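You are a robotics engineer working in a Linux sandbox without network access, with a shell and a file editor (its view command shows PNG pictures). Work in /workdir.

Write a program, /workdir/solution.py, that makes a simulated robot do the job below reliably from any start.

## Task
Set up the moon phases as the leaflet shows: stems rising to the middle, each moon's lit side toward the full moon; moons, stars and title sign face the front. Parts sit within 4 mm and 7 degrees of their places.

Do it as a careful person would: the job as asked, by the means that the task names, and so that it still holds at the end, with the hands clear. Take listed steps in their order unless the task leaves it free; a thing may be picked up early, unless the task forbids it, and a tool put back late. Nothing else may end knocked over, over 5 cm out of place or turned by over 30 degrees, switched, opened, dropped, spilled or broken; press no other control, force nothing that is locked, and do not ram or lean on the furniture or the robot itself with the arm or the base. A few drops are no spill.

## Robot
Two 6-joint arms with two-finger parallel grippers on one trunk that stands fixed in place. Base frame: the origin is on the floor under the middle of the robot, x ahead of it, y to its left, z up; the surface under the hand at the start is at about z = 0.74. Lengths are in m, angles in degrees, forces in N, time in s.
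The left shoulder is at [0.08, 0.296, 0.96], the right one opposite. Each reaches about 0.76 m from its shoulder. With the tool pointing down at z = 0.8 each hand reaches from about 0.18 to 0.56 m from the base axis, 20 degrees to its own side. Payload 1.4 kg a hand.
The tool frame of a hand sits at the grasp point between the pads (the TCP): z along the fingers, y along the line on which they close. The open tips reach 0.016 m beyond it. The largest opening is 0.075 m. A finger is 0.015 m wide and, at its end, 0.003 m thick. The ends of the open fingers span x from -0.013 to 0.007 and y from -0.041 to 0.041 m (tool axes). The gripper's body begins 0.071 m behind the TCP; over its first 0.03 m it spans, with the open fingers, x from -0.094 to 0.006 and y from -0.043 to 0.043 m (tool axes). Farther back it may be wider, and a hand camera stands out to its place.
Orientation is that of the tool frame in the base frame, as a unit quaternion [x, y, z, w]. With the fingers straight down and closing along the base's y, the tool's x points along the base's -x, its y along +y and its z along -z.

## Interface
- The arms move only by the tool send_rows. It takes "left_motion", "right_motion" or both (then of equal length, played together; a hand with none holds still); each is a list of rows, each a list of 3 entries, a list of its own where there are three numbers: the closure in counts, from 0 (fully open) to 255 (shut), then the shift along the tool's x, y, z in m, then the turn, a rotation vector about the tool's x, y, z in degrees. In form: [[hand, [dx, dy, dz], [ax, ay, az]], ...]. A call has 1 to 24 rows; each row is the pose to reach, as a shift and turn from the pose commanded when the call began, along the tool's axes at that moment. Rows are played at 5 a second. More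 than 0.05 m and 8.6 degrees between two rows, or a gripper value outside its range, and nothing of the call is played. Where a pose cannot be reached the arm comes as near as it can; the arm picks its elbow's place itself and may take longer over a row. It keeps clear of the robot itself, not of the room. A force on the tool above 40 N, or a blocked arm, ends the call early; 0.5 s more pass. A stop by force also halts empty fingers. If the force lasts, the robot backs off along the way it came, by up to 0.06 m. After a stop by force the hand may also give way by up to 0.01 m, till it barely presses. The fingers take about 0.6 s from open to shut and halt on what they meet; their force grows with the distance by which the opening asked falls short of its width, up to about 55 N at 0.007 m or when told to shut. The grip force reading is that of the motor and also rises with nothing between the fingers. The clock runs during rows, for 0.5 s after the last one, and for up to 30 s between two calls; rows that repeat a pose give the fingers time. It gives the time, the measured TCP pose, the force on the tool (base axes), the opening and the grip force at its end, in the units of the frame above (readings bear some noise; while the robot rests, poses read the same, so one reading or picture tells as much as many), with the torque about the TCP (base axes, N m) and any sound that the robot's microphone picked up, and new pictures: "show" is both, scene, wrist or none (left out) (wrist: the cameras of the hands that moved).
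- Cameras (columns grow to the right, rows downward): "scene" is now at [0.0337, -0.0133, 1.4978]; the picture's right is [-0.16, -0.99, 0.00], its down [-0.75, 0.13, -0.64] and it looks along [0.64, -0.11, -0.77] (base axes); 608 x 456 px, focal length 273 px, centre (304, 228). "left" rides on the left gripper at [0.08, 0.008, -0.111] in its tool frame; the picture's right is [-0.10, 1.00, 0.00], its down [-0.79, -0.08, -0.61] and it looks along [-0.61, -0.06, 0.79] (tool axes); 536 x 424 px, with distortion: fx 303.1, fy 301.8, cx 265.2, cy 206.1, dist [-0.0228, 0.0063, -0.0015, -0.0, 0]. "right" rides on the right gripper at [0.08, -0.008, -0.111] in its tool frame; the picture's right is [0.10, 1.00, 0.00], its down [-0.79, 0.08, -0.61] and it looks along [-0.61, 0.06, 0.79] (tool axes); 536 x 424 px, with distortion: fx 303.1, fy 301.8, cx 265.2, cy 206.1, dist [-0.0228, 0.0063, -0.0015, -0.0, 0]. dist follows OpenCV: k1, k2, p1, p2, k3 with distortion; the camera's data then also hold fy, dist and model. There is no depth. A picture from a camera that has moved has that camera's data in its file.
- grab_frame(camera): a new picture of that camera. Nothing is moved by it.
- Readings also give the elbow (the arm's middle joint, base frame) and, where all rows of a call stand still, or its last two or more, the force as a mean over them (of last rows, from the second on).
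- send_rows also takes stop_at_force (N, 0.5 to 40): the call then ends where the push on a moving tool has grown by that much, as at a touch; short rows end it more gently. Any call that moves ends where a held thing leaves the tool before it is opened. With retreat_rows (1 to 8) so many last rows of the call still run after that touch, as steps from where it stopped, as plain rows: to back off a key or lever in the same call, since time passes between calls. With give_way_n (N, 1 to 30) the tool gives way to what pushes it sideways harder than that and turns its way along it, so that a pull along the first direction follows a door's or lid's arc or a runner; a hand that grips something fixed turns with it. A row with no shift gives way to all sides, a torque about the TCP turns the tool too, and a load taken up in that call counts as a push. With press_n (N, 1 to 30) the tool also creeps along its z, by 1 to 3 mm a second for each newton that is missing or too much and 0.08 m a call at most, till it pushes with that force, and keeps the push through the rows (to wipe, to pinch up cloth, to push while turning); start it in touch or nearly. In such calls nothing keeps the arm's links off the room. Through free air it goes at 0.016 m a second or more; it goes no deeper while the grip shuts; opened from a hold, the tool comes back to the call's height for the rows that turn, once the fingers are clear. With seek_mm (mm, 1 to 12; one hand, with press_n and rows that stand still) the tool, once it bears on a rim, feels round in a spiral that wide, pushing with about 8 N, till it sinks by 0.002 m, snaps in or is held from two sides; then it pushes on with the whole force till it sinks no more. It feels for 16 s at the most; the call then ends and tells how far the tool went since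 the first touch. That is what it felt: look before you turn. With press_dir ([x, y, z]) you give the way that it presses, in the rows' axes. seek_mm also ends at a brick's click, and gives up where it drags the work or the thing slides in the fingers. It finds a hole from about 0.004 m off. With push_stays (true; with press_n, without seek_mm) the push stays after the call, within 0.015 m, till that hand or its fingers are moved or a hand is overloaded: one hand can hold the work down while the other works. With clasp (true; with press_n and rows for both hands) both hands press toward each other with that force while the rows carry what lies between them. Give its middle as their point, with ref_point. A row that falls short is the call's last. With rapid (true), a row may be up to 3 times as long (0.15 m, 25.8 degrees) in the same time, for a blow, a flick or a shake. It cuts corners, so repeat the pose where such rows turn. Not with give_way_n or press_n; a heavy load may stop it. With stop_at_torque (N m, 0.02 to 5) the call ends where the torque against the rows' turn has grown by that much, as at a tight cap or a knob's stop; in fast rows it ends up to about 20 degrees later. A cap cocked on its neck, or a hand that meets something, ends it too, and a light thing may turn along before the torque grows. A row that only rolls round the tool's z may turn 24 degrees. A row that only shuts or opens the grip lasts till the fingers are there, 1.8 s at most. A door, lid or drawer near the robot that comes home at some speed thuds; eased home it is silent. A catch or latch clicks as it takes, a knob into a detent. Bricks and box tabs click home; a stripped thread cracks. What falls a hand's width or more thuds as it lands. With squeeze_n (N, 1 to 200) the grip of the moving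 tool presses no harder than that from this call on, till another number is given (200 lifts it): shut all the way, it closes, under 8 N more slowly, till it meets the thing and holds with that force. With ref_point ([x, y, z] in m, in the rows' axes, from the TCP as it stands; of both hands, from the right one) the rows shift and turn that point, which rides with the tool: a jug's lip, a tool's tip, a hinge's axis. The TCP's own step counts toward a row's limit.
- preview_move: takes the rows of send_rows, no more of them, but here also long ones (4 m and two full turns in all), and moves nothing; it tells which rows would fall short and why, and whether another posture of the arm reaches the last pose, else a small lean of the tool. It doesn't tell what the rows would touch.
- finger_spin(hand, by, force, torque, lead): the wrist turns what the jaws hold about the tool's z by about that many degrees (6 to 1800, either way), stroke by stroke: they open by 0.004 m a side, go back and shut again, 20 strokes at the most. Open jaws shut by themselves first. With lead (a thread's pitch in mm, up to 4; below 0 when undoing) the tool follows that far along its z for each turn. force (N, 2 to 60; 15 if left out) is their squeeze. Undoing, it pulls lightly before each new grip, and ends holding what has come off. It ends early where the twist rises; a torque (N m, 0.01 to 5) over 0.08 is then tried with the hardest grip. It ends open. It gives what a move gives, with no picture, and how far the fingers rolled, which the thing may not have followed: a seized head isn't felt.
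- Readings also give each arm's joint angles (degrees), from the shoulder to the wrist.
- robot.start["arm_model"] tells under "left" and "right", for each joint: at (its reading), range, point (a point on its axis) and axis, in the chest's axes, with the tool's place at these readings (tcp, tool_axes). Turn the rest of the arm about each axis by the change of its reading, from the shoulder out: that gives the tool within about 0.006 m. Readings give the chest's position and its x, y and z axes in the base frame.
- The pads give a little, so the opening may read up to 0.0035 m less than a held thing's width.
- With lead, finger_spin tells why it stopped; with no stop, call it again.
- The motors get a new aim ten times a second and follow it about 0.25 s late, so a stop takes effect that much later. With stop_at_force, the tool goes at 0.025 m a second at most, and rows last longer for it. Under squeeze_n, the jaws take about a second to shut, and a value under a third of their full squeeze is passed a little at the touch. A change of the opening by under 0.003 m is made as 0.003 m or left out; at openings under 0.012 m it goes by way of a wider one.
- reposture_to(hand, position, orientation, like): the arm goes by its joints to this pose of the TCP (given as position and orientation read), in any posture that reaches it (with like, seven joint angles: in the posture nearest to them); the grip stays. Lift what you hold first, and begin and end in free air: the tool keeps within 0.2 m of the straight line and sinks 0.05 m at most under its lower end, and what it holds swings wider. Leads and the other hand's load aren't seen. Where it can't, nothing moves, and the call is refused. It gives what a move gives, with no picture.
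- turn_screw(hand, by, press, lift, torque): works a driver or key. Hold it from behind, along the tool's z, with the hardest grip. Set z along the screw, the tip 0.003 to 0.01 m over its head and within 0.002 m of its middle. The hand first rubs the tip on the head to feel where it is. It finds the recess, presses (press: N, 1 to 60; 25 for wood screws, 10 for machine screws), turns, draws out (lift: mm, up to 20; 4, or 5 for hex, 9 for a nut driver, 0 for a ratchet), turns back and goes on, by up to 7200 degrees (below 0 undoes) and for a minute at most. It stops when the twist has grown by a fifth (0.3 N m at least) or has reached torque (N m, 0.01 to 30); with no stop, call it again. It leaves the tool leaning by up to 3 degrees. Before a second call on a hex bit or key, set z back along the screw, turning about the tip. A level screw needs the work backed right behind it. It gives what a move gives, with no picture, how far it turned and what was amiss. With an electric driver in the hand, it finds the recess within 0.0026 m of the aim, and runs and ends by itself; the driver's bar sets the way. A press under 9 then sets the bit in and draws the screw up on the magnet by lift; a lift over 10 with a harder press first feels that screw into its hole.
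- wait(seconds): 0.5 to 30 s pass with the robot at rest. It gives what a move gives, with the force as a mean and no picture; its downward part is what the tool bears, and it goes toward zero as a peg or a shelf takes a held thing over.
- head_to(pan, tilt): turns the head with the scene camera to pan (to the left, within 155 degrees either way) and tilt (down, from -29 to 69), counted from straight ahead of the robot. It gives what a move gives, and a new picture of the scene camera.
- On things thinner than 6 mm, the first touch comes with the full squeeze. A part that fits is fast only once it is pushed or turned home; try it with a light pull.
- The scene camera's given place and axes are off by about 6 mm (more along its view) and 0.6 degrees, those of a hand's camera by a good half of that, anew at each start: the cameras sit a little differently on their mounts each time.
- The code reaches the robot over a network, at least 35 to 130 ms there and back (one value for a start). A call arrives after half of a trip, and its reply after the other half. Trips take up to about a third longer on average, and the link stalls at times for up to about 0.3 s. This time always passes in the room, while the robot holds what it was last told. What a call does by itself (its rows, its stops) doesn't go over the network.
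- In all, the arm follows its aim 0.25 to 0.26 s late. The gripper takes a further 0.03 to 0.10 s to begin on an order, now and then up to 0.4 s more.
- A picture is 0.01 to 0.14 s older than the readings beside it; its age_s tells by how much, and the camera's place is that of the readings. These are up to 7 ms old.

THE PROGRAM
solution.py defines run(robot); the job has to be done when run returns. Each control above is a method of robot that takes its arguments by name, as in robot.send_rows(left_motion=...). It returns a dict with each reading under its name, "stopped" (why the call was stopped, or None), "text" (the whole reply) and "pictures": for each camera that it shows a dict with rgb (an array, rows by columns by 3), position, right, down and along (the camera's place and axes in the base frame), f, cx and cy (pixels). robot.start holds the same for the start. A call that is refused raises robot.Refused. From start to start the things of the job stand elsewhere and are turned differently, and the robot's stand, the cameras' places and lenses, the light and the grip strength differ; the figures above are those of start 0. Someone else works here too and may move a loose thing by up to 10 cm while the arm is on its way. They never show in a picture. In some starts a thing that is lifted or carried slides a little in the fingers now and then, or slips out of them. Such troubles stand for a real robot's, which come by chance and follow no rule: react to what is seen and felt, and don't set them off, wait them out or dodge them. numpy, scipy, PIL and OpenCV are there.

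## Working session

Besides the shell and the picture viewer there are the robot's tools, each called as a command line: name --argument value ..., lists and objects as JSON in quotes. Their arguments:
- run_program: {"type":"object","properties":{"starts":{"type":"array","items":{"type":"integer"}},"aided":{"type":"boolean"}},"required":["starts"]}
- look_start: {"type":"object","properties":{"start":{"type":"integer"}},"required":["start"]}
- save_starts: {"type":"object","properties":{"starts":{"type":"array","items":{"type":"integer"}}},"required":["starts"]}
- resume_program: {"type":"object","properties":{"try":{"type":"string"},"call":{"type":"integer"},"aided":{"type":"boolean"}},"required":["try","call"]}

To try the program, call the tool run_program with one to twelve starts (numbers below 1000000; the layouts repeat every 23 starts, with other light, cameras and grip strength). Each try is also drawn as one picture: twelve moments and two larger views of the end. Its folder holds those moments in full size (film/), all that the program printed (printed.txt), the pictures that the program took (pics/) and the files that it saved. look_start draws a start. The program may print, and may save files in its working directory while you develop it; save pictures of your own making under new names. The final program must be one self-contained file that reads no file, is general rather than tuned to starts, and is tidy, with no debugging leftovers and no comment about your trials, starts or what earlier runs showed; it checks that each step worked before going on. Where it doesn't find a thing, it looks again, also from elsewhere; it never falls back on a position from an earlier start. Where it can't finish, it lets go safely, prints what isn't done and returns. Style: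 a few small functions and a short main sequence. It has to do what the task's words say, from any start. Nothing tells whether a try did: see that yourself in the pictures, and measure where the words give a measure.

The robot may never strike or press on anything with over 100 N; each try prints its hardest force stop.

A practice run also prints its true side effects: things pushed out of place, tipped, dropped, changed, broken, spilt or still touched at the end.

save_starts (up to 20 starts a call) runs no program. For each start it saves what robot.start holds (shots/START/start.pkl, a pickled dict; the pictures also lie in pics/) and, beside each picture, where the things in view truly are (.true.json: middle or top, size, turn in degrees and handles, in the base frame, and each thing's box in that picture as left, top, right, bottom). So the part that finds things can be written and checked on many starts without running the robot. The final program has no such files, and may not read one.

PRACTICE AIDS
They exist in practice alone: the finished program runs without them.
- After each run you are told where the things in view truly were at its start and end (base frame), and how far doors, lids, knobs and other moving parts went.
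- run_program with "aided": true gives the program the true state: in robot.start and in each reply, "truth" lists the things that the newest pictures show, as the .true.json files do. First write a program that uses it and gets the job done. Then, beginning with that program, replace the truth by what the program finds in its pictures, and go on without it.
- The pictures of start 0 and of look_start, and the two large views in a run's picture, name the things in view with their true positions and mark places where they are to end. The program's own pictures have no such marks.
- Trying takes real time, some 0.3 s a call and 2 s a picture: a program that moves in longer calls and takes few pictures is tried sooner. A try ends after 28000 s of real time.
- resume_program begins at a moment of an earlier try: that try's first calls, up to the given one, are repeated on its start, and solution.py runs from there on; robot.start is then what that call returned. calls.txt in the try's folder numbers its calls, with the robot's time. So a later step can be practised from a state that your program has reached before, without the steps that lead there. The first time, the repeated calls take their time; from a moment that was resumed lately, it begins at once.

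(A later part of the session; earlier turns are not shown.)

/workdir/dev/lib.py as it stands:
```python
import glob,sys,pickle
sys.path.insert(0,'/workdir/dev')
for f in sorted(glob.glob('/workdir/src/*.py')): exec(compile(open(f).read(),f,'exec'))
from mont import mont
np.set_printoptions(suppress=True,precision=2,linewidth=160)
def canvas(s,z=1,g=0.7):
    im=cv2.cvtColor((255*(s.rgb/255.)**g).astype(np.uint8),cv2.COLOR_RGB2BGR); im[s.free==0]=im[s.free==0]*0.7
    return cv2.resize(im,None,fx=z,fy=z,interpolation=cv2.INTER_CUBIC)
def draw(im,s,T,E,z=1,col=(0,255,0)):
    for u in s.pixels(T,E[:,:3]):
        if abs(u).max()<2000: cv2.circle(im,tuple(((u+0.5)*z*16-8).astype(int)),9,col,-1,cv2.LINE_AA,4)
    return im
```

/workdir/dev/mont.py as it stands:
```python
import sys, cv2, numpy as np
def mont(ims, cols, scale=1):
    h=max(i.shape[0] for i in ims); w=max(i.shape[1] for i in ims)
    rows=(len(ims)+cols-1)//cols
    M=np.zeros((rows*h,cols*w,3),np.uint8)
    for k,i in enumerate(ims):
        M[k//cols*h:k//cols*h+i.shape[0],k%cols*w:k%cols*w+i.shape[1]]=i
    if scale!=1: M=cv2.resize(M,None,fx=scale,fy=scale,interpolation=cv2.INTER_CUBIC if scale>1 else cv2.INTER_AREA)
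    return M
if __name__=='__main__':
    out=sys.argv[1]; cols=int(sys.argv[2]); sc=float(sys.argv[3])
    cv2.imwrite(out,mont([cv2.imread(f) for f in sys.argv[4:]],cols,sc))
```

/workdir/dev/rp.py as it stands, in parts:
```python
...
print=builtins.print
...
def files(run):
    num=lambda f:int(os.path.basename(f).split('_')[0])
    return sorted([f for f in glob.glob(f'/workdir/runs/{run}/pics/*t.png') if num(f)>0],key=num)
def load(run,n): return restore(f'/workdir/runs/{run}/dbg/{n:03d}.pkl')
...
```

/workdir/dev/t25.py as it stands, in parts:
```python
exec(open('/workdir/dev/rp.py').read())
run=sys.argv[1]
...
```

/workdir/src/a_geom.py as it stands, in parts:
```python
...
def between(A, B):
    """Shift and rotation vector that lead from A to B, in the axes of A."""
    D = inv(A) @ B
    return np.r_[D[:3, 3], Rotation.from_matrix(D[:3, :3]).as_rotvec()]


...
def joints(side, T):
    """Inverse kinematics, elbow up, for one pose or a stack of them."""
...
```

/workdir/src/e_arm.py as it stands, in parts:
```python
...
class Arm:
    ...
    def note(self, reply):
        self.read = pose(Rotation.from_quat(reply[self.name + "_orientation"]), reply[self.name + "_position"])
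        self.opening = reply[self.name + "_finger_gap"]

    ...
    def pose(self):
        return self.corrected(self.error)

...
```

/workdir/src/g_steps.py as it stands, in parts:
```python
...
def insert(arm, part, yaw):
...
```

```bash
cd /workdir && cat > /tmp/t.py <<'E'
exec(open('/workdir/dev/rp.py').read())
import json
def cams(run,ns):
    F=files(run); M={}
    for n in ns:
        j=load(run,n); a=[a for a in j.arms if a.name==j.last[0]][0]; d=json.load(open(F[n-1].replace('.png','.json')))
        C=pose(Rotation.from_matrix(np.c_[d['right'],d['down'],d['along']]),d['position']); m=inv(a.read)@C
        M.setdefault(a.name,m); e=between(M[a.name],m)
        if norm(e[:3])>0.0007: print(run,n,a.name,e[:3]*1000,np.degrees(e[3:]),joints(a.side,a.read))
cams('048_start21',range(1,18)); cams('048_start18',range(1,325)); cams('048_start26',range(1,360))
E
python /tmp/t.py
```

```text
048_start21 7 left [-0.67  0.32  0.04] [0.11 0.18 0.04] [ -9.01  21.98  97.09  48.23 -16.06 -54.15]
048_start21 10 right [-0.88  1.56 -1.6 ] [-0.1  -0.13 -0.1 ] [ 32.05  80.6   16.73  77.88  -8.69 -58.81]
048_start21 15 right [-1.55  1.81 -1.29] [-0.21 -0.41 -0.21] [ 31.94  82.29  18.95  78.98  -8.68 -59.21]
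048_start18 10 left [-0.26  0.47  0.69] [-0.09  0.08 -0.06] [-34.4   64.94  53.85  58.22   2.26  53.84]
048_start18 11 left [0.4  0.61 0.47] [-0.06  0.01 -0.04] [-34.29  64.5   54.63  57.49   1.98  53.78]
048_start18 12 left [0.17 0.64 0.29] [-0.06  0.13 -0.06] [-34.38  64.58  54.47  57.67   1.84  53.87]
048_start18 16 right [-0.37 -0.61 -0.15] [0.   0.1  0.01] [-1.4  52.06 65.04 46.33 -0.18 -4.61]
048_start18 17 right [-0.33 -0.68 -0.03] [-0.11  0.07 -0.02] [42.94 49.87 59.45 54.2  -0.66 -5.8 ]
048_start18 27 left [-0.53 -0.47  0.23] [0.05 0.07 0.06] [-33.37 -13.3  133.49  26.49   3.39  -1.53]
048_start18 39 left [-0.7  -0.73 -0.01] [0.05 0.04 0.06] [-33.81  10.6  147.81 -31.24  10.17   2.47]
048_start18 41 left [-0.78 -0.83 -0.08] [0.07 0.02 0.05] [-33.81  10.6  147.81 -31.24  10.17   2.47]
048_start18 43 left [-0.85 -0.93 -0.15] [0.08 0.   0.05] [-33.81  10.6  147.81 -31.24  10.17   2.47]
048_start18 46 right [-0.54 -0.55 -0.37] [-0.08  0.08  0.04] [-7.96 46.43 76.99 35.    0.89 -0.88]
048_start18 47 right [-0.37 -0.57 -0.27] [0.01 0.06 0.04] [-8.01 46.41 77.   34.32  0.82 -0.92]
048_start18 50 left [-0.28  0.11  0.79] [-0.01  0.2   0.04] [-20.85 -10.03 151.88   3.45  27.68  31.26]
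048_start18 52 left [-0.72 -0.51  0.59] [ 0.07  0.09 -0.03] [-20.85 -10.03 151.88   3.45  27.68  31.26]
048_start18 54 left [-0.81 -0.61  0.57] [ 0.08  0.08 -0.04] [-20.85 -10.03 151.88   3.45  27.68  31.26]
048_start18 56 left [-0.91 -0.72  0.54] [ 0.11  0.04 -0.05] [-20.85 -10.03 151.88   3.45  27.68  31.26]
048_start18 58 left [-1.04 -0.8   0.61] [ 0.11  0.02 -0.06] [-20.85 -10.03 151.88   3.45  27.68  31.26]
048_start18 59 right [-0.33 -0.8  -0.16] [-0.12  0.06 -0.05] [ 6.64 34.41 88.25 41.13 -0.95 -5.99]
048_start18 61 right [-0.48 -0.38 -0.41] [-0.02  0.01 -0.01] [ 6.28 41.89 90.43 30.89 -1.07 -6.45]
048_start18 62 right [-0.39 -0.33 -0.49] [0.01 0.02 0.02] [ 6.28 41.96 90.49 30.87 -1.07 -6.45]
048_start18 65 left [-0.45 -0.02  0.57] [-0.14  0.12  0.08] [-41.92   7.34 131.57  -2.31   1.77  -4.54]
048_start18 67 left [-0.59 -0.24  0.46] [-0.1   0.09  0.09] [-41.92   7.34 131.57  -2.31   1.77  -4.54]
048_start18 69 left [-0.72 -0.48  0.21] [-0.06  0.05  0.1 ] [-41.92   7.34 131.57  -2.31   1.77  -4.54]
048_start18 71 left [-0.71 -0.8   0.12] [-0.01  0.01  0.11] [-41.92   7.34 131.57  -2.31   1.77  -4.54]
048_start18 72 right [-0.35 -0.6  -0.17] [-0.04  0.09 -0.05] [32.28 39.28 80.78 44.93  3.44 13.13]
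048_start18 73 left [-0.78 -0.81  0.05] [0.   0.   0.12] [-41.92   7.34 131.57  -2.31   1.77  -4.54]
048_start18 78 right [ 1.25 -0.66 -0.55] [-0.06  0.14 -0.01] [53.21 53.61 56.66 43.28  2.76  4.02]
048_start18 79 right [-0.07 -0.71 -0.26] [-0.06  0.02  0.03] [53.21 53.61 56.66 43.28  2.76  4.02]
048_start18 84 left [-0.43 -0.17  0.54] [-0.11  0.01  0.02] [ -3.07 -21.49 139.38  36.31  22.17  34.95]
048_start18 86 left [-0.57 -0.26  0.58] [-0.11 -0.01  0.02] [ -3.07 -21.49 139.38  36.31  22.17  34.95]
048_start18 89 right [-0.46 -0.66 -0.3 ] [-0.13  0.02 -0.  ] [  0.83  28.86 114.62  19.59   3.55   7.37]
048_start18 92 right [-0.46 -0.35 -0.41] [-0.04  0.08  0.03] [25.59 40.72 82.36 41.12  2.9   6.59]
048_start18 100 left [-0.63 -0.33  0.22] [0.09 0.07 0.07] [-44.85   6.93 127.68   2.27   0.43  -6.36]
048_start18 102 left [-0.7  -0.44  0.17] [0.11 0.07 0.07] [-44.85   6.93 127.68   2.27   0.43  -6.36]
048_start18 103 right [-0.51 -0.49 -0.08] [-0.04  0.09  0.04] [ 13.61  15.86 127.33   8.01  10.31  17.25]
048_start18 105 right [-0.31 -0.73 -0.32] [-0.11  0.18  0.07] [ 11.44  23.52 127.64  -2.32  10.71  15.98]
048_start18 107 right [ 0.99 -0.43 -0.35] [-0.08  0.11  0.01] [57.22 58.67 53.05 37.69  5.18  7.41]
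048_start18 108 right [ 1.09 -0.18 -0.28] [-0.13  0.08 -0.01] [57.22 58.67 53.05 37.69  5.18  7.41]
048_start18 113 left [-0.59 -0.32  0.23] [ 0.03 -0.04 -0.01] [ 19.31 -23.01 139.17  37.93  21.8   34.79]
048_start18 115 left [-0.82 -0.5   0.29] [ 0.05 -0.08 -0.03] [ 19.31 -23.01 139.17  37.93  21.8   34.79]
048_start18 117 left [ 0.15 -0.21  0.94] [-0.1   0.14  0.06] [15.64 30.78 92.3  59.05 41.01 93.95]
048_start18 119 left [ 0.44 -0.11  1.06] [-0.11  0.11  0.09] [15.64 30.78 92.3  59.05 41.01 93.95]
048_start18 121 left [ 0.54 -0.11  1.08] [-0.11  0.11  0.1 ] [15.64 30.78 92.3  59.05 41.01 93.95]
048_start18 123 left [ 0.94 -0.03  1.12] [-0.12  0.09  0.14] [15.64 30.78 92.3  59.05 41.01 93.95]
048_start18 125 left [ 1.04 -0.03  1.14] [-0.12  0.08  0.15] [15.64 30.78 92.3  59.05 41.01 93.95]
048_start18 135 right [ 0.56 -0.51  0.06] [-0.04  0.17  0.11] [ 15.23   9.4  110.33  31.8  -44.12 -54.95]
048_start18 137 right [ 0.69 -0.49  0.35] [-0.02  0.18  0.12] [ 15.23   9.4  110.33  31.8  -44.12 -54.95]
048_start18 139 right [ 0.81 -0.57  0.44] [-0.02  0.2   0.13] [ 15.23   9.4  110.33  31.8  -44.12 -54.95]
048_start18 141 right [ 0.93 -0.66  0.53] [-0.02  0.22  0.14] [ 15.23   9.4  110.33  31.8  -44.12 -54.95]
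048_start18 147 left [ 0.15 -0.64  0.44] [-0.08  0.1   0.03] [-38.37  44.39  59.32  58.08  -0.16  -9.59]
048_start18 150 right [ 0.33 -0.38 -0.56] [0.01 0.05 0.06] [ 28.32  -2.89 138.06  -5.18 -15.22 -13.52]
048_start18 152 right [ 0.29 -0.58 -0.64] [0.05 0.12 0.04] [ 28.32  -2.89 138.06  -5.18 -15.22 -13.52]
048_start18 154 right [ 0.41 -0.68 -0.98] [0.05 0.14 0.07] [ 28.32  -2.89 138.06  -5.18 -15.22 -13.52]
048_start18 161 left [0.37 0.07 0.6 ] [-0.13  0.08  0.  ] [23.98 31.37 91.59 58.37 22.14 98.75]
048_start18 163 left [0.06 0.09 0.82] [-0.16  0.09  0.03] [21.54 35.3  95.84 49.83 20.66 96.01]
048_start18 164 left [-0.05 -0.    0.76] [-0.1   0.07 -0.04] [21.55 35.48 95.84 49.75 20.71 96.05]
048_start18 167 right [ 0.47 -0.58 -0.36] [-0.08 -0.05  0.  ] [ 44.05   0.33 119.19  19.36  -5.02  -6.43]
048_start18 168 left [-0.17  0.23  0.99] [-0.03  0.12  0.01] [-29.07  23.79  92.65  46.61  16.17  36.8 ]
048_start18 169 right [ 0.65 -0.78 -0.44] [-0.04 -0.02  0.  ] [ 44.05   0.33 119.19  19.36  -5.02  -6.43]
048_start18 171 right [ 0.74 -0.89 -0.47] [-0.01  0.01  0.  ] [ 44.05   0.33 119.19  19.36  -5.02  -6.43]
048_start18 172 left [-0.11  0.55  0.79] [-0.1   0.18  0.1 ] [-27.53  18.91  95.95  46.3   17.11  37.54]
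048_start18 173 right [ 0.82 -1.23 -0.69] [0.03 0.02 0.02] [ 44.05   0.33 119.19  19.36  -5.02  -6.43]
048_start18 181 left [ 0.11 -0.03  0.88] [-0.22  0.04 -0.01] [-40.49  40.58  73.55  33.72   6.85   6.82]
048_start18 182 right [-0.36 -0.58 -0.37] [-0.09  0.15  0.13] [ 22.55  -3.87 144.28 -10.41 -14.6  -12.91]
048_start18 184 right [-0.04 -0.96 -0.64] [-0.03  0.24  0.16] [ 22.55  -3.87 144.28 -10.41 -14.6  -12.91]
048_start18 186 right [ 0.1  -0.95 -0.64] [-0.02  0.26  0.16] [ 22.55  -3.87 144.28 -10.41 -14.6  -12.91]
048_start18 187 left [-0.67  0.26  0.68] [-0.13 -0.01  0.05] [-40.34  41.9   79.79  24.93   8.4    5.33]
048_start18 188 right [ 0.25 -1.04 -0.78] [0.01 0.27 0.17] [ 22.55  -3.87 144.28 -10.41 -14.6  -12.91]
048_start18 190 right [ 0.34 -1.23 -0.85] [0.04 0.31 0.18] [ 22.55  -3.87 144.28 -10.41 -14.6  -12.91]
048_start18 195 right [ 0.31 -0.62 -0.3 ] [-0.1   0.07  0.09] [ 21.22  43.61  76.03  55.02 -45.05 -85.53]
048_start18 201 left [ 0.43 -0.78 -0.03] [-0.08  0.12 -0.02] [-18.26  21.02 100.43  56.19   1.42 -99.53]
048_start18 202 left [ 0.51 -0.87 -0.11] [-0.08  0.12 -0.01] [-18.26  21.02 100.43  56.19   1.42 -99.53]
048_start18 206 left [ 0.18 -0.95  0.03] [-0.2   0.1   0.06] [ -18.64   23.92  103.77   50.33    2.75 -100.89]
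048_start18 208 left [ 0.64 -0.79 -0.12] [-0.11  0.06  0.05] [-16.11  20.42  98.83  58.54   6.32 -98.52]
048_start18 210 left [ 0.39 -0.29  0.98] [-0.17  0.1   0.06] [-14.14  20.33  99.44  56.99  34.24  82.67]
048_start18 211 left [0.3  0.27 0.8 ] [-0.09  0.04  0.04] [-15.16  20.19 102.09  52.49  34.36  81.55]
048_start18 212 left [0.13 0.14 0.77] [-0.11  0.12 -0.03] [-18.23  21.2  105.85  45.45  34.31  78.04]
048_start18 213 left [0.15 0.32 0.84] [-0.05  0.11  0.04] [-18.29  21.27 105.8   45.5   34.25  78.  ]
048_start18 214 left [-0.18  0.05  0.77] [-0.16  0.07  0.04] [-17.11  12.26 120.43  21.79  32.06  45.06]
048_start18 215 left [0.29 0.15 0.75] [-0.05  0.09  0.09] [-11.79   6.24 122.17  28.31  34.62  49.73]
048_start18 216 left [ 0.67 -0.15 -0.2 ] [-0.17  0.09  0.04] [   0.5    46.96   68.89   67.42  -27.04 -104.4 ]
048_start18 217 left [ 1.14 -0.58  0.17] [-0.21  0.12  0.11] [   2.15   47.17   70.13   65.66  -27.01 -105.13]
048_start18 218 left [ 0.97 -0.6  -0.16] [-0.15  0.03  0.04] [   3.9    48.87   73.65   60.69  -27.4  -103.28]
048_start18 219 left [ 0.61 -0.35 -0.09] [-0.07  0.12  0.05] [   4.02   48.62   73.77   60.08  -27.3  -103.14]
048_start18 225 right [ 0.26 -0.97 -0.19] [-0.04  0.17  0.15] [ 12.62  -0.45 146.2  -13.48 -20.4  -19.41]
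048_start18 226 left [-0.01  0.38  0.59] [-0.08  0.16 -0.01] [-44.19  54.63  53.76  38.97   2.1   -5.97]
048_start18 227 right [ 0.49 -1.15 -0.26] [-0.02  0.22  0.17] [ 12.62  -0.45 146.2  -13.48 -20.4  -19.41]
048_start18 228 left [-0.11  0.21  0.72] [-0.04  0.07  0.1 ] [-44.14  53.68  55.59  37.85   1.84  -6.57]
048_start18 229 right [ 0.65 -1.34 -0.25] [0.01 0.27 0.18] [ 12.62  -0.45 146.2  -13.48 -20.4  -19.41]
048_start18 230 left [-0.73 -0.15  0.42] [-0.11  0.26  0.07] [-44.12  54.58  57.04  35.48   1.98  -6.47]
048_start18 231 right [ 0.73 -1.43 -0.32] [0.01 0.29 0.18] [ 12.62  -0.45 146.2  -13.48 -20.4  -19.41]
048_start18 233 right [ 0.74 -1.53 -0.46] [0.02 0.31 0.18] [ 12.62  -0.45 146.2  -13.48 -20.4  -19.41]
048_start18 234 right [-0.72 -0.06 -0.07] [ 0.01  0.05 -0.  ] [22.47 46.1  57.07 74.06  2.91 63.88]
048_start18 237 right [-0.81 -0.27 -0.24] [-0.06  0.17 -0.01] [23.35 49.4  65.69 62.75  4.73 63.44]
048_start18 238 right [-0.19  0.67  0.67] [-0.08 -0.04  0.05] [21.59 46.24 71.78 61.46  2.26 92.11]
048_start18 240 left [0.19 0.24 0.73] [-0.06  0.05  0.05] [21.35 46.52 66.74 66.19 17.55 97.95]
048_start18 243 left [-0.57  0.42  0.66] [-0.12  0.11  0.01] [19.07 46.66 75.29 57.11 14.59 93.22]
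048_start18 248 left [-0.22  0.05  0.7 ] [-0.17  0.16  0.04] [-19.81  16.1  112.68  39.77  13.58  47.13]
048_start18 249 right [ 0.14 -0.61 -0.56] [-0.01  0.18  0.09] [ 53.44  16.68 111.1   11.72  -5.42  -7.43]
048_start18 251 right [ 0.3  -0.98 -0.43] [0.02 0.22 0.08] [ 53.44  16.68 111.1   11.72  -5.42  -7.43]
048_start18 253 right [ 0.37 -1.19 -0.52] [0.04 0.24 0.08] [ 53.44  16.68 111.1   11.72  -5.42  -7.43]
048_start18 258 right [-0.25 -1.33 -0.52] [ 0.12  0.14 -0.01] [66.27 61.9  48.42 37.72 29.69 39.32]
048_start18 259 right [-0.93 -1.03  0.24] [0.09 0.06 0.03] [66.27 61.9  48.42 37.72 29.69 39.32]
048_start18 260 left [ 0.11 -0.19  0.83] [-0.19  0.1   0.09] [17.19 24.81 94.77 59.84 31.63 89.86]
048_start18 261 right [-0.42 -0.24 -0.52] [0.01 0.01 0.08] [66.03 66.02 43.96 37.69 30.25 40.  ]
048_start18 262 left [ 0.06 -0.3   1.08] [-0.2   0.07  0.09] [17.19 24.81 94.77 59.84 31.63 89.86]
048_start18 264 left [ 0.1  -0.42  1.36] [-0.22  0.02  0.08] [17.19 24.81 94.77 59.84 31.63 89.86]
048_start18 265 right [-0.69 -0.36 -0.43] [-0.08  0.17  0.11] [65.34 68.85 42.28 37.81 28.25 40.39]
048_start18 266 left [-0.07 -0.46  1.22] [-0.22 -0.    0.06] [17.19 24.81 94.77 59.84 31.63 89.86]
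048_start18 268 left [-0.07 -0.46  1.22] [-0.23 -0.01  0.06] [17.19 24.81 94.77 59.84 31.63 89.86]
048_start18 273 left [ 0.8  -0.31 -0.05] [-0.16  0.02  0.08] [  -5.44   17.46  128.35   31.72    2.15 -116.77]
048_start18 274 left [ 0.75 -0.74 -0.35] [-0.16  0.1   0.07] [  -5.6    10.33  122.42   45.67    1.9  -117.33]
048_start18 283 left [ 0.08 -0.4   0.65] [-0.07  0.19  0.15] [-54.16  22.93 123.71 -17.   -12.81 -17.33]
048_start18 285 left [ 0.08 -0.4   0.65] [-0.07  0.19  0.15] [-54.16  22.93 123.71 -17.   -12.81 -17.33]
048_start18 287 left [ 0.09 -0.5   0.65] [-0.06  0.18  0.16] [-54.16  22.93 123.71 -17.   -12.81 -17.33]
048_start18 289 left [ 0.09 -0.6   0.65] [-0.06  0.18  0.16] [-54.16  22.93 123.71 -17.   -12.81 -17.33]
048_start18 294 right [-0.49 -0.35 -0.39] [ 0.01 -0.01  0.03] [19.58 58.33 57.85 62.12 -0.38  1.87]
048_start18 296 right [-0.65 -0.59  0.18] [-0.04  0.04 -0.08] [14.77 47.14 78.96 51.92  0.58 85.06]
048_start18 307 left [0.41 0.11 0.79] [-0.14  0.05  0.09] [-9.6  39.23 66.1  67.07 31.54 74.88]
048_start18 309 left [0.51 0.17 0.98] [-0.15  0.03  0.11] [-9.6  39.23 66.1  67.07 31.54 74.88]
048_start18 311 left [0.71 0.14 1.2 ] [-0.17  0.    0.15] [-9.6  39.23 66.1  67.07 31.54 74.88]
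048_start18 313 left [0.81 0.17 1.29] [-0.18 -0.01  0.17] [-9.6  39.23 66.1  67.07 31.54 74.88]
048_start18 315 left [0.81 0.11 1.42] [-0.19 -0.04  0.18] [-9.6  39.23 66.1  67.07 31.54 74.88]
048_start18 317 left [0.91 0.04 1.55] [-0.2  -0.05  0.19] [-9.6  39.23 66.1  67.07 31.54 74.88]
048_start18 319 left [0.25 0.08 1.01] [-0.14  0.14  0.06] [-5.05 54.8  62.21 68.66 51.17 96.58]
048_start18 320 right [-0.36 -0.48  0.36] [-0.07  0.22  0.05] [ 53.07  48.74  76.61  42.26   3.99 -55.63]
048_start18 321 left [0.51 0.26 0.75] [-0.14  0.17  0.12] [-5.05 54.8  62.21 68.66 51.17 96.58]
048_start18 323 left [ 1.15 -0.39  0.61] [-0.3   0.17  0.28] [-5.05 54.8  62.21 68.66 51.17 96.58]
048_start26 5 left [-0.65  0.27  0.6 ] [ 0.02  0.   -0.02] [ 17.79  12.3  110.54  49.12  14.54  57.07]
048_start26 8 left [0.04 0.89 0.85] [ 0.12 -0.08  0.12] [-22.41  63.7   47.1   55.56  22.73  53.76]
048_start26 9 left [-0.63  0.49  0.75] [-0.    0.03  0.13] [-23.83  67.11  46.71  50.57  23.    52.69]
048_start26 10 left [-0.64  0.32  0.69] [-0.06  0.01  0.1 ] [-25.06  72.06  41.98  49.73  22.58  51.49]
048_start26 11 left [-0.37  0.13  0.97] [-0.02 -0.09  0.08] [-25.09  71.75  42.51  49.22  22.39  51.42]
048_start26 14 right [0.43 0.57 0.11] [ 0.04 -0.04  0.04] [-8.2  58.68 59.95 23.3   0.62  5.07]
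048_start26 16 right [0.59 0.45 0.09] [ 0.13  0.02 -0.02] [ 51.1   14.   125.54   1.31   2.     6.9 ]
048_start26 17 right [ 0.67  0.31 -0.09] [ 0.17  0.04 -0.03] [ 51.1   14.   125.54   1.31   2.     6.9 ]
048_start26 21 right [ 0.73 -0.14  0.01] [ 0.08  0.13 -0.05] [ 50.66  15.38 122.93   3.48   1.06   6.94]
048_start26 24 left [-0.65 -0.5  -0.07] [ 0.24 -0.13  0.06] [-31.42 -10.29 122.61  50.01  -1.65   1.42]
048_start26 25 right [0.35 0.48 0.45] [0.13 0.03 0.01] [ 50.65  15.48 121.9    5.07   1.09   7.28]
048_start26 27 right [ 0.8   0.08 -0.13] [ 0.07 -0.05  0.04] [ 50.76  17.27 124.19   0.27   1.06   7.15]
048_start26 31 right [ 0.71  0.44 -0.1 ] [ 0.17 -0.09  0.02] [ 50.79  15.72 122.92   3.33   1.19   7.07]
048_start26 33 right [0.59 0.43 0.1 ] [ 0.07 -0.04 -0.1 ] [ 50.68  17.27 124.34  -0.31   0.97   7.06]
048_start26 36 left [-0.4   0.41  0.95] [ 0.04 -0.08  0.12] [-26.96 -14.99 136.06  37.91  17.02  36.55]
048_start26 37 right [ 0.74  0.27 -0.04] [ 0.02 -0.01 -0.07] [ 50.75  16.78 124.94  -0.4    1.09   7.35]
048_start26 38 left [-0.5   0.21  1.  ] [ 0.05 -0.09  0.1 ] [-26.96 -14.99 136.06  37.91  17.02  36.55]
< truncated lines 148-172 >
...6  -6.35  -6.37  -2.77]
048_start26 85 left [-0.5   0.52  0.56] [-0.04 -0.06  0.06] [-47.94  -3.86 127.83  29.63   6.4   14.83]
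048_start26 87 left [-0.66  0.27  0.49] [ 0.02 -0.09  0.06] [-47.94  -3.86 127.83  29.63   6.4   14.83]
048_start26 89 left [-0.71 -0.18  0.46] [ 0.08 -0.12  0.05] [-47.94  -3.86 127.83  29.63   6.4   14.83]
048_start26 91 left [-0.78 -0.41  0.43] [ 0.11 -0.13  0.05] [-47.94  -3.86 127.83  29.63   6.4   14.83]
048_start26 92 right [ 0.45  0.55 -0.29] [ 0.2  -0.05  0.05] [ 37.26   4.   147.43 -13.79  -8.15  -2.45]
048_start26 93 left [-0.82 -0.46  0.55] [ 0.15 -0.16  0.04] [-47.94  -3.86 127.83  29.63   6.4   14.83]
048_start26 95 left [-0.92 -0.56  0.56] [ 0.16 -0.16  0.04] [-47.94  -3.86 127.83  29.63   6.4   14.83]
048_start26 97 left [-0.92 -0.56  0.56] [ 0.16 -0.17  0.04] [-47.94  -3.86 127.83  29.63   6.4   14.83]
048_start26 98 right [ 0.64  0.7  -0.18] [ 0.15 -0.08  0.01] [-4.61 55.05 61.11 24.91 -4.16  0.75]
048_start26 101 right [ 0.59  0.12 -0.37] [ 0.09 -0.12 -0.07] [-4.18 67.26 45.71 29.79 -3.39  0.23]
048_start26 104 right [0.84 0.46 0.09] [ 0.13 -0.1   0.01] [60.35 32.59 99.59 11.91 14.33 22.35]
048_start26 105 right [0.77 0.25 0.08] [ 0.14 -0.14 -0.05] [60.35 32.59 99.59 11.91 14.33 22.35]
048_start26 106 left [-0.38  0.04  0.64] [-0.08 -0.04  0.13] [  0.44 -17.38 136.13  49.88  25.92  64.17]
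048_start26 108 left [-0.61 -0.03  0.71] [-0.07 -0.07  0.11] [  0.44 -17.38 136.13  49.88  25.92  64.17]
048_start26 110 left [-0.61 -0.03  0.71] [-0.07 -0.08  0.11] [  0.44 -17.38 136.13  49.88  25.92  64.17]
048_start26 112 left [-0.95  0.02  0.79] [-0.08 -0.13  0.06] [  0.44 -17.38 136.13  49.88  25.92  64.17]
048_start26 114 left [-1.05 -0.08  0.8 ] [-0.08 -0.15  0.04] [  0.44 -17.38 136.13  49.88  25.92  64.17]
048_start26 115 right [0.46 0.66 0.15] [0.15 0.01 0.09] [ 60.2   36.82 100.86   6.27  13.17  23.2 ]
048_start26 116 left [-1.18 -0.05  0.85] [-0.08 -0.17  0.03] [  0.44 -17.38 136.13  49.88  25.92  64.17]
048_start26 117 right [ 0.58  0.47 -0.  ] [ 0.11 -0.01 -0.06] [ 61.3   29.78 105.31   9.02  13.59  24.19]
048_start26 118 left [-1.18 -0.05  0.85] [-0.08 -0.18  0.03] [  0.44 -17.38 136.13  49.88  25.92  64.17]
048_start26 132 left [-0.65 -0.34  0.43] [ 0.1  -0.03  0.2 ] [-44.59   3.33 119.97  29.5    2.31   5.55]
048_start26 138 right [ 0.16 -0.19  0.68] [ 0.15 -0.04  0.01] [59.85 60.02 48.11 53.44  0.23  6.57]
048_start26 139 left [-0.53  0.36  0.31] [0.03 0.06 0.12] [ 19.   -15.42 134.31  46.31  23.95  55.74]
048_start26 141 left [-0.75  0.22  0.45] [0.04 0.01 0.09] [ 19.   -15.42 134.31  46.31  23.95  55.74]
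048_start26 142 right [0.56 0.43 0.09] [ 0.12 -0.04 -0.01] [59.45 60.27 55.47 44.27 -1.13  6.83]
048_start26 143 left [-0.89  0.13  0.49] [ 0.05 -0.02  0.07] [ 19.   -15.42 134.31  46.31  23.95  55.74]
048_start26 145 left [-1.04  0.13  0.49] [ 0.06 -0.04  0.06] [ 19.   -15.42 134.31  46.31  23.95  55.74]
048_start26 146 left [ 0.75 -0.32  0.06] [ 0.04 -0.1   0.13] [ 10.22  43.54  74.37  62.35  -5.32 -53.45]
048_start26 147 left [ 0.57 -0.55  0.46] [ 0.07 -0.04  0.04] [ 10.6   45.33  74.37  61.87  -5.8  -54.03]
048_start26 150 left [0.07 0.91 0.88] [ 0.08 -0.1   0.07] [-48.86  30.38  76.77  73.38   1.16  44.87]
048_start26 151 left [-0.03  0.92  0.9 ] [ 0.09 -0.12  0.08] [-48.86  30.38  76.77  73.38   1.16  44.87]
048_start26 152 right [0.04 0.54 0.53] [ 0.07 -0.17  0.02] [ 72.12 -11.36 107.5   76.14  27.26  78.65]
048_start26 154 right [0.05 0.4  0.7 ] [ 0.08 -0.19 -0.  ] [ 72.12 -11.36 107.5   76.14  27.26  78.65]
048_start26 155 left [0.06 0.4  0.91] [ 0.05 -0.1   0.08] [-49.16  32.08  80.07  67.67   2.63  46.26]
048_start26 156 right [0.05 0.31 0.75] [ 0.09 -0.19 -0.02] [ 72.12 -11.36 107.5   76.14  27.26  78.65]
048_start26 157 left [-0.44  0.75  0.91] [0.01 0.03 0.16] [-49.12  31.37  71.63  77.64   1.74  46.08]
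048_start26 158 right [0.05 0.22 0.79] [ 0.1  -0.2  -0.04] [ 72.12 -11.36 107.5   76.14  27.26  78.65]
048_start26 159 left [0.07 0.72 0.86] [ 0.04 -0.06  0.08] [ -5.67  31.11  94.62  58.45   3.03 108.87]
048_start26 160 left [-0.04  0.67  1.06] [ 0.04 -0.01  0.09] [ -5.8   33.06  95.25  57.63   2.99 110.64]
048_start26 161 left [0.07 0.32 0.77] [-0.08 -0.06  0.13] [ -6.7   36.98  96.42  54.14   2.28 110.49]
048_start26 162 left [-0.07  0.75  0.69] [0.02 0.04 0.13] [ -6.78  37.31  96.13  54.34   2.17 110.52]
048_start26 165 right [0.55 0.51 0.3 ] [ 0.15 -0.01 -0.05] [ 22.22 -25.67 137.25  37.13 -26.85 -30.09]
048_start26 167 right [0.73 0.29 0.26] [ 0.19  0.01 -0.  ] [ 22.22 -25.67 137.25  37.13 -26.85 -30.09]
048_start26 169 right [0.73 0.19 0.28] [0.2  0.01 0.01] [ 22.22 -25.67 137.25  37.13 -26.85 -30.09]
048_start26 171 right [0.82 0.09 0.27] [0.22 0.02 0.04] [ 22.22 -25.67 137.25  37.13 -26.85 -30.09]
048_start26 173 right [ 0.91 -0.02  0.25] [0.24 0.03 0.06] [ 22.22 -25.67 137.25  37.13 -26.85 -30.09]
048_start26 178 left [-0.41  0.04  0.69] [-0.    0.03  0.09] [-52.66  40.61  68.59  69.48   2.98  41.85]
048_start26 179 left [-0.    0.58  0.93] [ 0.01 -0.09  0.06] [-53.71  42.63  58.77  79.65   0.92  41.81]
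048_start26 180 left [ 0.64 -0.44 -0.01] [ 0.07 -0.15  0.04] [ 23.09  28.   100.49  54.97  -0.61 -41.25]
048_start26 181 left [ 0.73 -0.51  0.08] [ 0.06 -0.08  0.1 ] [ 23.26  28.7  103.16  52.25  -2.47 -41.57]
048_start26 184 left [ 0.32 -0.71  0.02] [ 0.13 -0.09  0.16] [-32.29  20.03  96.87  66.87  -1.25 -87.77]
048_start26 185 left [ 0.28 -0.82 -0.19] [ 0.12 -0.14  0.14] [-32.29  20.03  96.87  66.87  -1.25 -87.77]
048_start26 186 right [0.56 0.36 0.59] [ 0.13 -0.1   0.05] [ 20.28  28.83  88.71  65.07 -50.95 -86.65]
048_start26 188 right [0.39 0.26 0.74] [ 0.12 -0.07  0.02] [ 20.28  28.83  88.71  65.07 -50.95 -86.65]
048_start26 190 right [0.22 0.27 0.89] [ 0.11 -0.05  0.01] [ 20.28  28.83  88.71  65.07 -50.95 -86.65]
048_start26 192 right [0.19 0.27 0.98] [ 0.11 -0.03 -0.  ] [ 20.28  28.83  88.71  65.07 -50.95 -86.65]
048_start26 194 right [0.1  0.47 0.94] [ 0.1  -0.01 -0.04] [ 20.28  28.83  88.71  65.07 -50.95 -86.65]
048_start26 198 right [0.51 0.53 0.39] [ 0.18 -0.09  0.02] [52.8  45.89 59.91 66.65 -4.95 -2.21]
048_start26 199 right [0.83 0.34 0.65] [ 0.13  0.05 -0.01] [ 53.99  42.95  64.87  63.76  -7.25 -27.82]
048_start26 200 right [0.96 0.53 0.27] [ 0.14 -0.08 -0.05] [ 54.57  43.87  54.52  75.66  -6.27 -28.28]
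048_start26 201 left [ 0.81 -0.02  0.29] [ 0.12 -0.09  0.05] [  3.06  51.51  56.75  71.87  -9.86 -63.02]
048_start26 202 left [ 0.9   0.11 -0.15] [ 0.07 -0.09  0.01] [  3.51  52.86  60.52  66.14 -10.15 -62.26]
048_start26 204 left [ 0.89 -0.24 -0.24] [ 0.11 -0.15  0.12] [  4.32  54.84  63.11  61.84 -10.18 -61.48]
048_start26 210 right [0.71 0.1  0.13] [ 0.1  -0.11  0.09] [ -2.14 -28.76 138.51  53.3  -37.94 -56.53]
048_start26 212 right [ 0.89 -0.22  0.11] [ 0.13 -0.1   0.14] [ -2.14 -28.76 138.51  53.3  -37.94 -56.53]
048_start26 214 right [ 0.98 -0.33  0.09] [ 0.15 -0.09  0.18] [ -2.14 -28.76 138.51  53.3  -37.94 -56.53]
048_start26 216 right [ 1.02 -0.41  0.2 ] [ 0.17 -0.09  0.21] [ -2.14 -28.76 138.51  53.3  -37.94 -56.53]
048_start26 221 right [0.81 0.56 0.46] [ 0.1  -0.09  0.06] [ 34.74  12.   118.35  34.96 -21.54 -45.21]
048_start26 222 right [0.45 0.5  0.63] [ 0.17 -0.02  0.04] [ 29.34   7.08 117.97  42.09 -25.4  -50.22]
048_start26 223 left [ 0.7  -0.28  0.09] [ 0.11 -0.05  0.06] [  0.95   4.36 128.71  41.38 -18.86 -62.76]
048_start26 227 left [-0.11  0.6   0.94] [ 0.06 -0.07  0.09] [-30.04  11.21 110.6   52.24  15.88  62.57]
048_start26 228 left [0.02 0.78 1.03] [ 0.04 -0.08  0.12] [-30.04  11.21 110.6   52.24  15.88  62.57]
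048_start26 230 left [-0.43  0.36  0.92] [0.02 0.09 0.09] [-29.2   12.2  113.24  48.    18.85  64.16]
048_start26 232 left [-0.28  0.42  1.34] [-0.07 -0.15  0.23] [-29.22  13.4  115.45  44.49  18.72  63.79]
048_start26 234 left [-0.49  0.28  0.89] [-0.03  0.01 -0.  ] [-26.86   8.02 114.3   50.47  19.36  66.35]
048_start26 237 left [ 0.61 -0.12  0.33] [0.05 0.02 0.05] [ -1.05  19.28 114.69  41.63 -19.81 -63.62]
048_start26 239 left [0.71 0.27 0.04] [ 0.16 -0.03  0.17] [  0.88  22.95 116.45  35.98 -19.87 -61.3 ]
048_start26 242 right [0.39 0.46 0.4 ] [0.18 0.02 0.05] [ -4.18  29.17  98.51  64.83 -50.21 -99.61]
048_start26 244 right [ 0.55 -0.04  0.72] [0.15 0.06 0.11] [ -4.18  29.17  98.51  64.83 -50.21 -99.61]
048_start26 246 right [ 0.45 -0.34  0.72] [0.12 0.08 0.14] [ -4.18  29.17  98.51  64.83 -50.21 -99.61]
048_start26 248 right [ 0.54 -0.44  0.83] [0.11 0.09 0.16] [ -4.18  29.17  98.51  64.83 -50.21 -99.61]
048_start26 250 right [ 0.53 -0.63  0.93] [0.1  0.11 0.17] [ -4.18  29.17  98.51  64.83 -50.21 -99.61]
048_start26 257 left [-0.23  0.76  0.62] [0.02 0.   0.16] [-58.96  54.68  53.69  61.53   6.55  34.78]
048_start26 258 left [-0.14  0.54  0.83] [-0.07 -0.08  0.05] [-58.97  61.41  34.1   78.68   5.94  35.44]
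048_start26 259 left [ 0.64 -0.36  0.22] [ 0.12 -0.06  0.04] [ 16.95  39.1   81.88  62.2   -1.47 -44.17]
048_start26 264 left [ 0.16 -0.66  0.21] [ 0.04 -0.04  0.08] [-16.69  15.32 114.1   54.78  -1.36 -71.72]
048_start26 269 right [0.06 0.42 0.86] [ 0.08  0.07 -0.04] [ 32.08  51.63  61.44  67.27 -50.65 -82.57]
048_start26 271 right [0.05 0.32 0.86] [ 0.07  0.07 -0.03] [ 32.08  51.63  61.44  67.27 -50.65 -82.57]
048_start26 276 left [ 0.78 -0.39  0.06] [ 0.07 -0.08  0.03] [ -18.14   14.41  122.08   47.17   -1.68 -102.84]
048_start26 277 left [ 0.73 -0.26  0.03] [ 0.07 -0.03  0.07] [ -15.86   10.31  117.97   56.06    1.37 -101.1 ]
048_start26 279 left [ 1.2  -0.13  0.62] [ 0.03 -0.11  0.07] [ -21.29   13.47  114.58   57.74   -4.62 -106.65]
048_start26 281 left [ 0.8  -0.34  0.19] [ 0.09 -0.12  0.1 ] [ -21.14   16.25  118.04   51.54   -5.22 -104.09]
048_start26 283 left [ 0.84  0.25 -0.42] [ 0.14 -0.13 -0.01] [-14.99  10.31 118.04  55.15   1.43 -99.51]
048_start26 285 right [-0.06  0.71  0.01] [ 0.06  0.06 -0.  ] [-1.94 46.58 81.18 23.01 15.42 28.06]
048_start26 291 left [-0.83  0.16  0.65] [-0.03  0.05  0.17] [ 20.54 -26.8  141.95  55.57  25.81  66.  ]
048_start26 293 left [-0.98 -0.01  0.75] [-0.02 -0.02  0.14] [ 20.54 -26.8  141.95  55.57  25.81  66.  ]
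048_start26 294 right [ 0.5  -0.23  0.64] [ 0.17 -0.06  0.11] [ 57.04  64.89  43.    49.16 -27.39 -40.07]
048_start26 295 left [-1.   -0.52  0.83] [-0.02 -0.1   0.12] [ 20.54 -26.8  141.95  55.57  25.81  66.  ]
048_start26 296 right [0.62 0.32 0.5 ] [ 0.12 -0.03  0.01] [ 56.83  63.37  45.11  47.56 -27.66 -39.9 ]
048_start26 297 left [-1.15 -0.69  0.94] [-0.01 -0.14  0.11] [ 20.54 -26.8  141.95  55.57  25.81  66.  ]
048_start26 298 right [0.67 0.41 0.44] [ 0.11 -0.05  0.03] [ 56.9   65.4   41.75  50.11 -27.91 -40.68]
048_start26 299 left [-1.23 -0.72  0.88] [-0.01 -0.15  0.1 ] [ 20.54 -26.8  141.95  55.57  25.81  66.  ]
048_start26 301 left [-1.37 -0.8   0.94] [-0.01 -0.19  0.09] [ 20.54 -26.8  141.95  55.57  25.81  66.  ]
048_start26 302 right [0.62 0.86 0.61] [0.19 0.02 0.1 ] [ 51.75  51.84  54.9   52.73 -29.98 -45.92]
048_start26 303 left [-1.37 -0.8   0.94] [-0.01 -0.21  0.09] [ 20.54 -26.8  141.95  55.57  25.81  66.  ]
048_start26 308 left [ 0.7  -0.05  0.32] [ 0.09 -0.09  0.08] [ -8.72  18.71 127.33  37.71  -0.83 -93.24]
048_start26 311 right [0.65 0.76 0.04] [ 0.2  -0.1  -0.01] [-20.58  44.23  83.83  45.61 -40.12 -74.07]
048_start26 312 right [1.01 0.16 0.54] [ 0.16 -0.09  0.04] [-18.53  47.18  84.17  41.78 -39.98 -72.49]
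048_start26 314 right [0.98 0.31 0.02] [ 0.06 -0.07  0.05] [  9.34   6.05 137.9   27.89 -40.37 -70.21]
048_start26 315 right [1.18 0.23 0.13] [ 0.06 -0.05  0.07] [  9.34   6.05 137.9   27.89 -40.37 -70.21]
048_start26 317 right [0.77 0.39 0.55] [ 0.15 -0.09  0.05] [  9.84  10.3  137.68  23.44 -41.4  -69.  ]
048_start26 318 left [-0.44  0.67  0.16] [ 0.06 -0.01  0.09] [-65.93  16.58  95.36  56.71 -16.49 -46.52]
048_start26 319 right [0.66 0.53 0.37] [ 0.13  0.05 -0.01] [ 10.22  10.45 137.91  22.68 -40.25 -68.44]
048_start26 320 left [-0.53  0.7   0.19] [ 0.06 -0.01  0.09] [-65.93  16.58  95.36  56.71 -16.49 -46.52]
048_start26 322 left [-0.49  0.75  0.27] [ 0.04 -0.01  0.08] [-65.93  16.58  95.36  56.71 -16.49 -46.52]
048_start26 323 right [0.61 0.55 0.24] [0.14 0.11 0.03] [ 10.88  14.21 138.28  19.18 -38.99 -68.32]
048_start26 324 left [-0.58  0.86  0.24] [ 0.03 -0.02  0.07] [-65.93  16.58  95.36  56.71 -16.49 -46.52]
048_start26 325 right [0.53 0.49 0.42] [0.16 0.02 0.05] [  5.64   9.14 135.88  31.19 -39.67 -75.15]
048_start26 326 left [-0.63  0.93  0.35] [ 0.02 -0.02  0.06] [-65.93  16.58  95.36  56.71 -16.49 -46.52]
048_start26 327 right [0.33 1.12 0.58] [ 0.15 -0.12 -0.03] [ 20.24  34.94  95.96  52.97 -10.85 -96.68]
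048_start26 328 right [0.62 0.56 0.59] [ 0.12 -0.02  0.05] [ 21.1   35.24  98.17  49.91 -10.92 -96.08]
048_start26 329 right [0.58 0.38 0.35] [ 0.06  0.   -0.03] [ 21.92  38.14 100.61  44.49 -10.9  -95.1 ]
048_start26 330 right [0.63 0.97 0.75] [ 0.21 -0.02  0.04] [ 21.82  38.1  100.95  44.04 -11.04 -95.29]
048_start26 333 left [-0.23  0.56  0.81] [ 0.06 -0.04  0.15] [ -4.02 -11.81 140.73  29.43  32.33  53.42]
048_start26 334 right [0.59 0.47 0.33] [ 0.13 -0.08  0.02] [ 58.02  29.2  109.84  27.64   3.11 -27.03]
048_start26 335 left [-0.53  0.25  0.77] [ 0.08 -0.09  0.1 ] [ -4.02 -11.81 140.73  29.43  32.33  53.42]
048_start26 336 right [0.65 0.53 0.41] [ 0.08 -0.05 -0.02] [ 58.32  29.97 108.09  30.11   4.24 -26.33]
048_start26 337 left [-0.67  0.08  0.87] [ 0.09 -0.12  0.07] [ -4.02 -11.81 140.73  29.43  32.33  53.42]
048_start26 338 right [0.61 0.51 0.19] [ 0.07 -0.   -0.06] [ 58.63  30.44 110.71  25.54   4.43 -25.68]
048_start26 339 left [-1.34 -0.47  0.97] [ 0.11 -0.18  0.04] [ -4.02 -11.81 140.73  29.43  32.33  53.42]
048_start26 340 right [0.5  0.53 0.18] [ 0.02 -0.01 -0.03] [ 59.33  22.56 110.45  34.18   4.45 -25.05]
048_start26 341 left [-1.43 -0.57  0.96] [ 0.11 -0.2   0.02] [ -4.02 -11.81 140.73  29.43  32.33  53.42]
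048_start26 347 right [0.86 0.85 0.15] [ 0.2  -0.11  0.  ] [ 35.44  11.21 111.65  45.94 -19.3  -48.19]
048_start26 348 right [0.74 0.47 0.48] [ 0.11 -0.02  0.03] [ 36.76  14.58 113.89  39.9  -19.03 -46.82]
048_start26 350 right [0.45 0.41 0.41] [ 0.14 -0.02  0.04] [ 37.04  15.05 112.85  41.24 -18.05 -46.45]
048_start26 351 right [0.51 0.49 0.21] [ 0.12 -0.03  0.01] [ 37.62  14.82 113.71  40.03 -17.39 -45.84]
048_start26 353 right [0.41 0.16 0.56] [0.09 0.06 0.03] [ 30.52   5.72 119.26  40.49 -24.23 -48.74]
048_start26 354 left [-0.42  0.74  1.04] [0.04 0.06 0.17] [-19.54  11.56 113.    55.67  19.11  77.73]
048_start26 355 left [-0.34  0.67  0.94] [0.05 0.05 0.13] [-20.72  12.7  115.11  51.84  19.11  75.47]
048_start26 356 left [-0.16  0.61  1.  ] [ 0.03 -0.03  0.16] [-22.58  15.71 118.26  45.15  18.98  72.94]
048_start26 357 left [-0.24  0.76  1.04] [ 0.03 -0.02  0.15] [-22.56  15.71 118.37  45.05  18.98  72.97]
048_start26 358 left [-0.06  0.49  1.21] [ 0.03 -0.02  0.12] [-19.38  12.31 123.55  39.8   23.24  73.79]
048_start26 359 left [0.03 0.49 0.64] [ 0.01 -0.06  0.19] [-12.64   7.71 121.78  48.56  28.05  81.13]
```

```bash
cd /workdir && cat > solution.py <<'E'
def run(robot):
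    keys=['right_position','right_joint angles','right_elbow','right_ft_force']
    print([robot.start.get(k) for k in keys]); print(robot.start['text'][-700:])
    o=robot.grab_frame(camera='right'); print(list(o.keys())); print([o.get(k) for k in keys])
    o=robot.wait(seconds=2); print([o.get(k) for k in keys])
    o=robot.grab_frame(camera='right')
E
```

```text
(no output)
```

resume_program --try "048_start21" --call 93

```text
start 21: the program ran to its end; ended at 128 s after 3 calls; force stops 0; side effects: none; picture: runs/049_start21/film.png
truly, at the start (base frame, m): slate stand middle [0.5, -0.028, 0.753], turned -90.0 degrees; shortest stem middle [0.393, -0.394, 0.769], turned 98.0 degrees; crescent moon middle [0.479, 0.263, 0.783], turned -84.0 degrees; short stem middle [0.449, -0.33, 0.78], turned 98.0 degrees; half moon middle [0.592, 0.331, 0.783], turned 96.0 degrees; tall stem middle [0.529, -0.43, 0.791], turned 98.0 degrees; gibbous moon middle [0.411, 0.326, 0.783], turned -84.0 degrees; tallest stem middle [0.521, -0.375, 0.802], turned 98.0 degrees; full moon middle [0.537, 0.33, 0.783], turned -121.0 degrees; tall stem middle [0.465, -0.439, 0.791], turned 98.0 degrees; gibbous moon middle [0.539, 0.26, 0.783], turned 96.0 degrees; short stem middle [0.513, -0.321, 0.78], turned 98.0 degrees; half moon middle [0.402, 0.26, 0.783], turned 23.0 degrees; shortest stem middle [0.385, -0.34, 0.769], turned 98.0 degrees; crescent moon middle [0.47, 0.342, 0.783], turned -84.0 degrees; star pin middle [0.4, -0.448, 0.772], turned -82.0 degrees
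truly, at the end (base frame, m): slate stand middle [0.5, -0.028, 0.753], turned -90.0 degrees; crescent moon middle [0.479, 0.263, 0.783], turned -84.0 degrees; half moon middle [0.592, 0.331, 0.783], turned 96.0 degrees; tall stem middle [0.529, -0.43, 0.791], turned 98.0 degrees; gibbous moon middle [0.411, 0.326, 0.783], turned -84.0 degrees; full moon middle [0.537, 0.33, 0.783], turned -121.0 degrees; tall stem middle [0.465, -0.439, 0.791], turned 98.0 degrees; gibbous moon middle [0.539, 0.26, 0.783], turned 96.0 degrees; half moon middle [0.402, 0.26, 0.783], turned 23.0 degrees; crescent moon middle [0.47, 0.342, 0.783], turned -84.0 degrees; star pin middle [0.4, -0.448, 0.772], turned -82.0 degrees; title sign middle [0.347, -0.164, 0.76], turned -71.0 degrees; slotted block middle [0.347, -0.164, 0.747], turned -71.0 degrees; leaflet middle [0.719, -0.028, 0.873], turned -89.0 degrees; stem rack middle [0.459, -0.384, 0.749], turned -82.0 degrees; moon rack middle [0.504, 0.301, 0.752], turned -84.0 degrees
[[0.5025, -0.0494, 0.7976], [31.0, 78.4, 0.0, 18.9, 82.4, 81.4, -59.9], [0.2991, -0.1571, 1.0131], [3.6, 2.9, -1.5]]
-0.04]
left_finger_gap: 0.075
left_finger_force: 0.0
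left_joint angles: [-24.1, -17.2, 0.0, 97.0, 80.0, 89.8, 0.6]
left_elbow: [0.007, 0.2759, 1.212]
right_position: [0.5025, -0.0494, 0.7976]
right_orientation: [0.711, -0.7, -0.072, -0.021]
right_ft_force: [3.6, 2.9, -1.5]
right_mean force: [4.53, 2.57, -2.14]
right_moment: [-0.04, 0.1, 0.0]
right_finger_gap: 0.075
right_finger_force: 0.1
right_joint angles: [31.0, 78.4, 0.0, 18.9, 82.4, 81.4, -59.9]
right_elbow: [0.2991, -0.1571, 1.0131]
right joints allow a turn about the tool's z of: [0.0, -50.0]
chest position: [0.0, -0.0001, 0.96]
chest axes: [[1.0, 0.0, 0.0], [0.0, 1.0, 0.0], [0.0, 0.0, 1.0]]
head pan, tilt: [0.0, 59.9]
stops so far: 1
['stopped', 'text', 'taken', 'pictures']
[None, None, None, None]
[[0.5017, -0.0498, 0.7956], [31.0, 78.3, 0.0, 19.4, 82.2, 81.4, -59.9], [0.2991, -0.1571, 1.0131], [4.8, 2.9, -1.9]]
```

```bash
cd /workdir && ls runs/049_start21/pics | head; python - <<'E'
import cv2,glob,sys
sys.path.insert(0,'dev')
from mont import mont
a=sorted(glob.glob('runs/048_start21/pics/*right.png')); b=sorted(glob.glob('runs/049_start21/pics/*right.png'))
print(a[3],a[-1],b)
cv2.imwrite('v/a.png',mont([cv2.imread(f) for f in [a[3],a[-1]]+b],3,0.8))
E
cat runs/048_start21/pics/$(ls runs/048_start21/pics | grep 'right.json' | sed -n 4p)
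```

```text
113_right.json
113_right.png
115_right.json
115_right.png
runs/048_start21/pics/036_right.png runs/048_start21/pics/111_right.png ['runs/049_start21/pics/113_right.png', 'runs/049_start21/pics/115_right.png']
{"position": [0.5194, -0.1429, 0.9107], "right": [-0.9919, -0.1188, 0.0442], "down": [-0.0507, 0.6915, 0.7206], "along": [-0.1162, 0.7126, -0.6919], "f": 303.1, "cx": 265.2, "cy": 206.1, "fy": 301.8, "dist": [-0.0228, 0.0063, -0.0015, -0.0, 0], "model": "radial", "age_s": 0.037}
```

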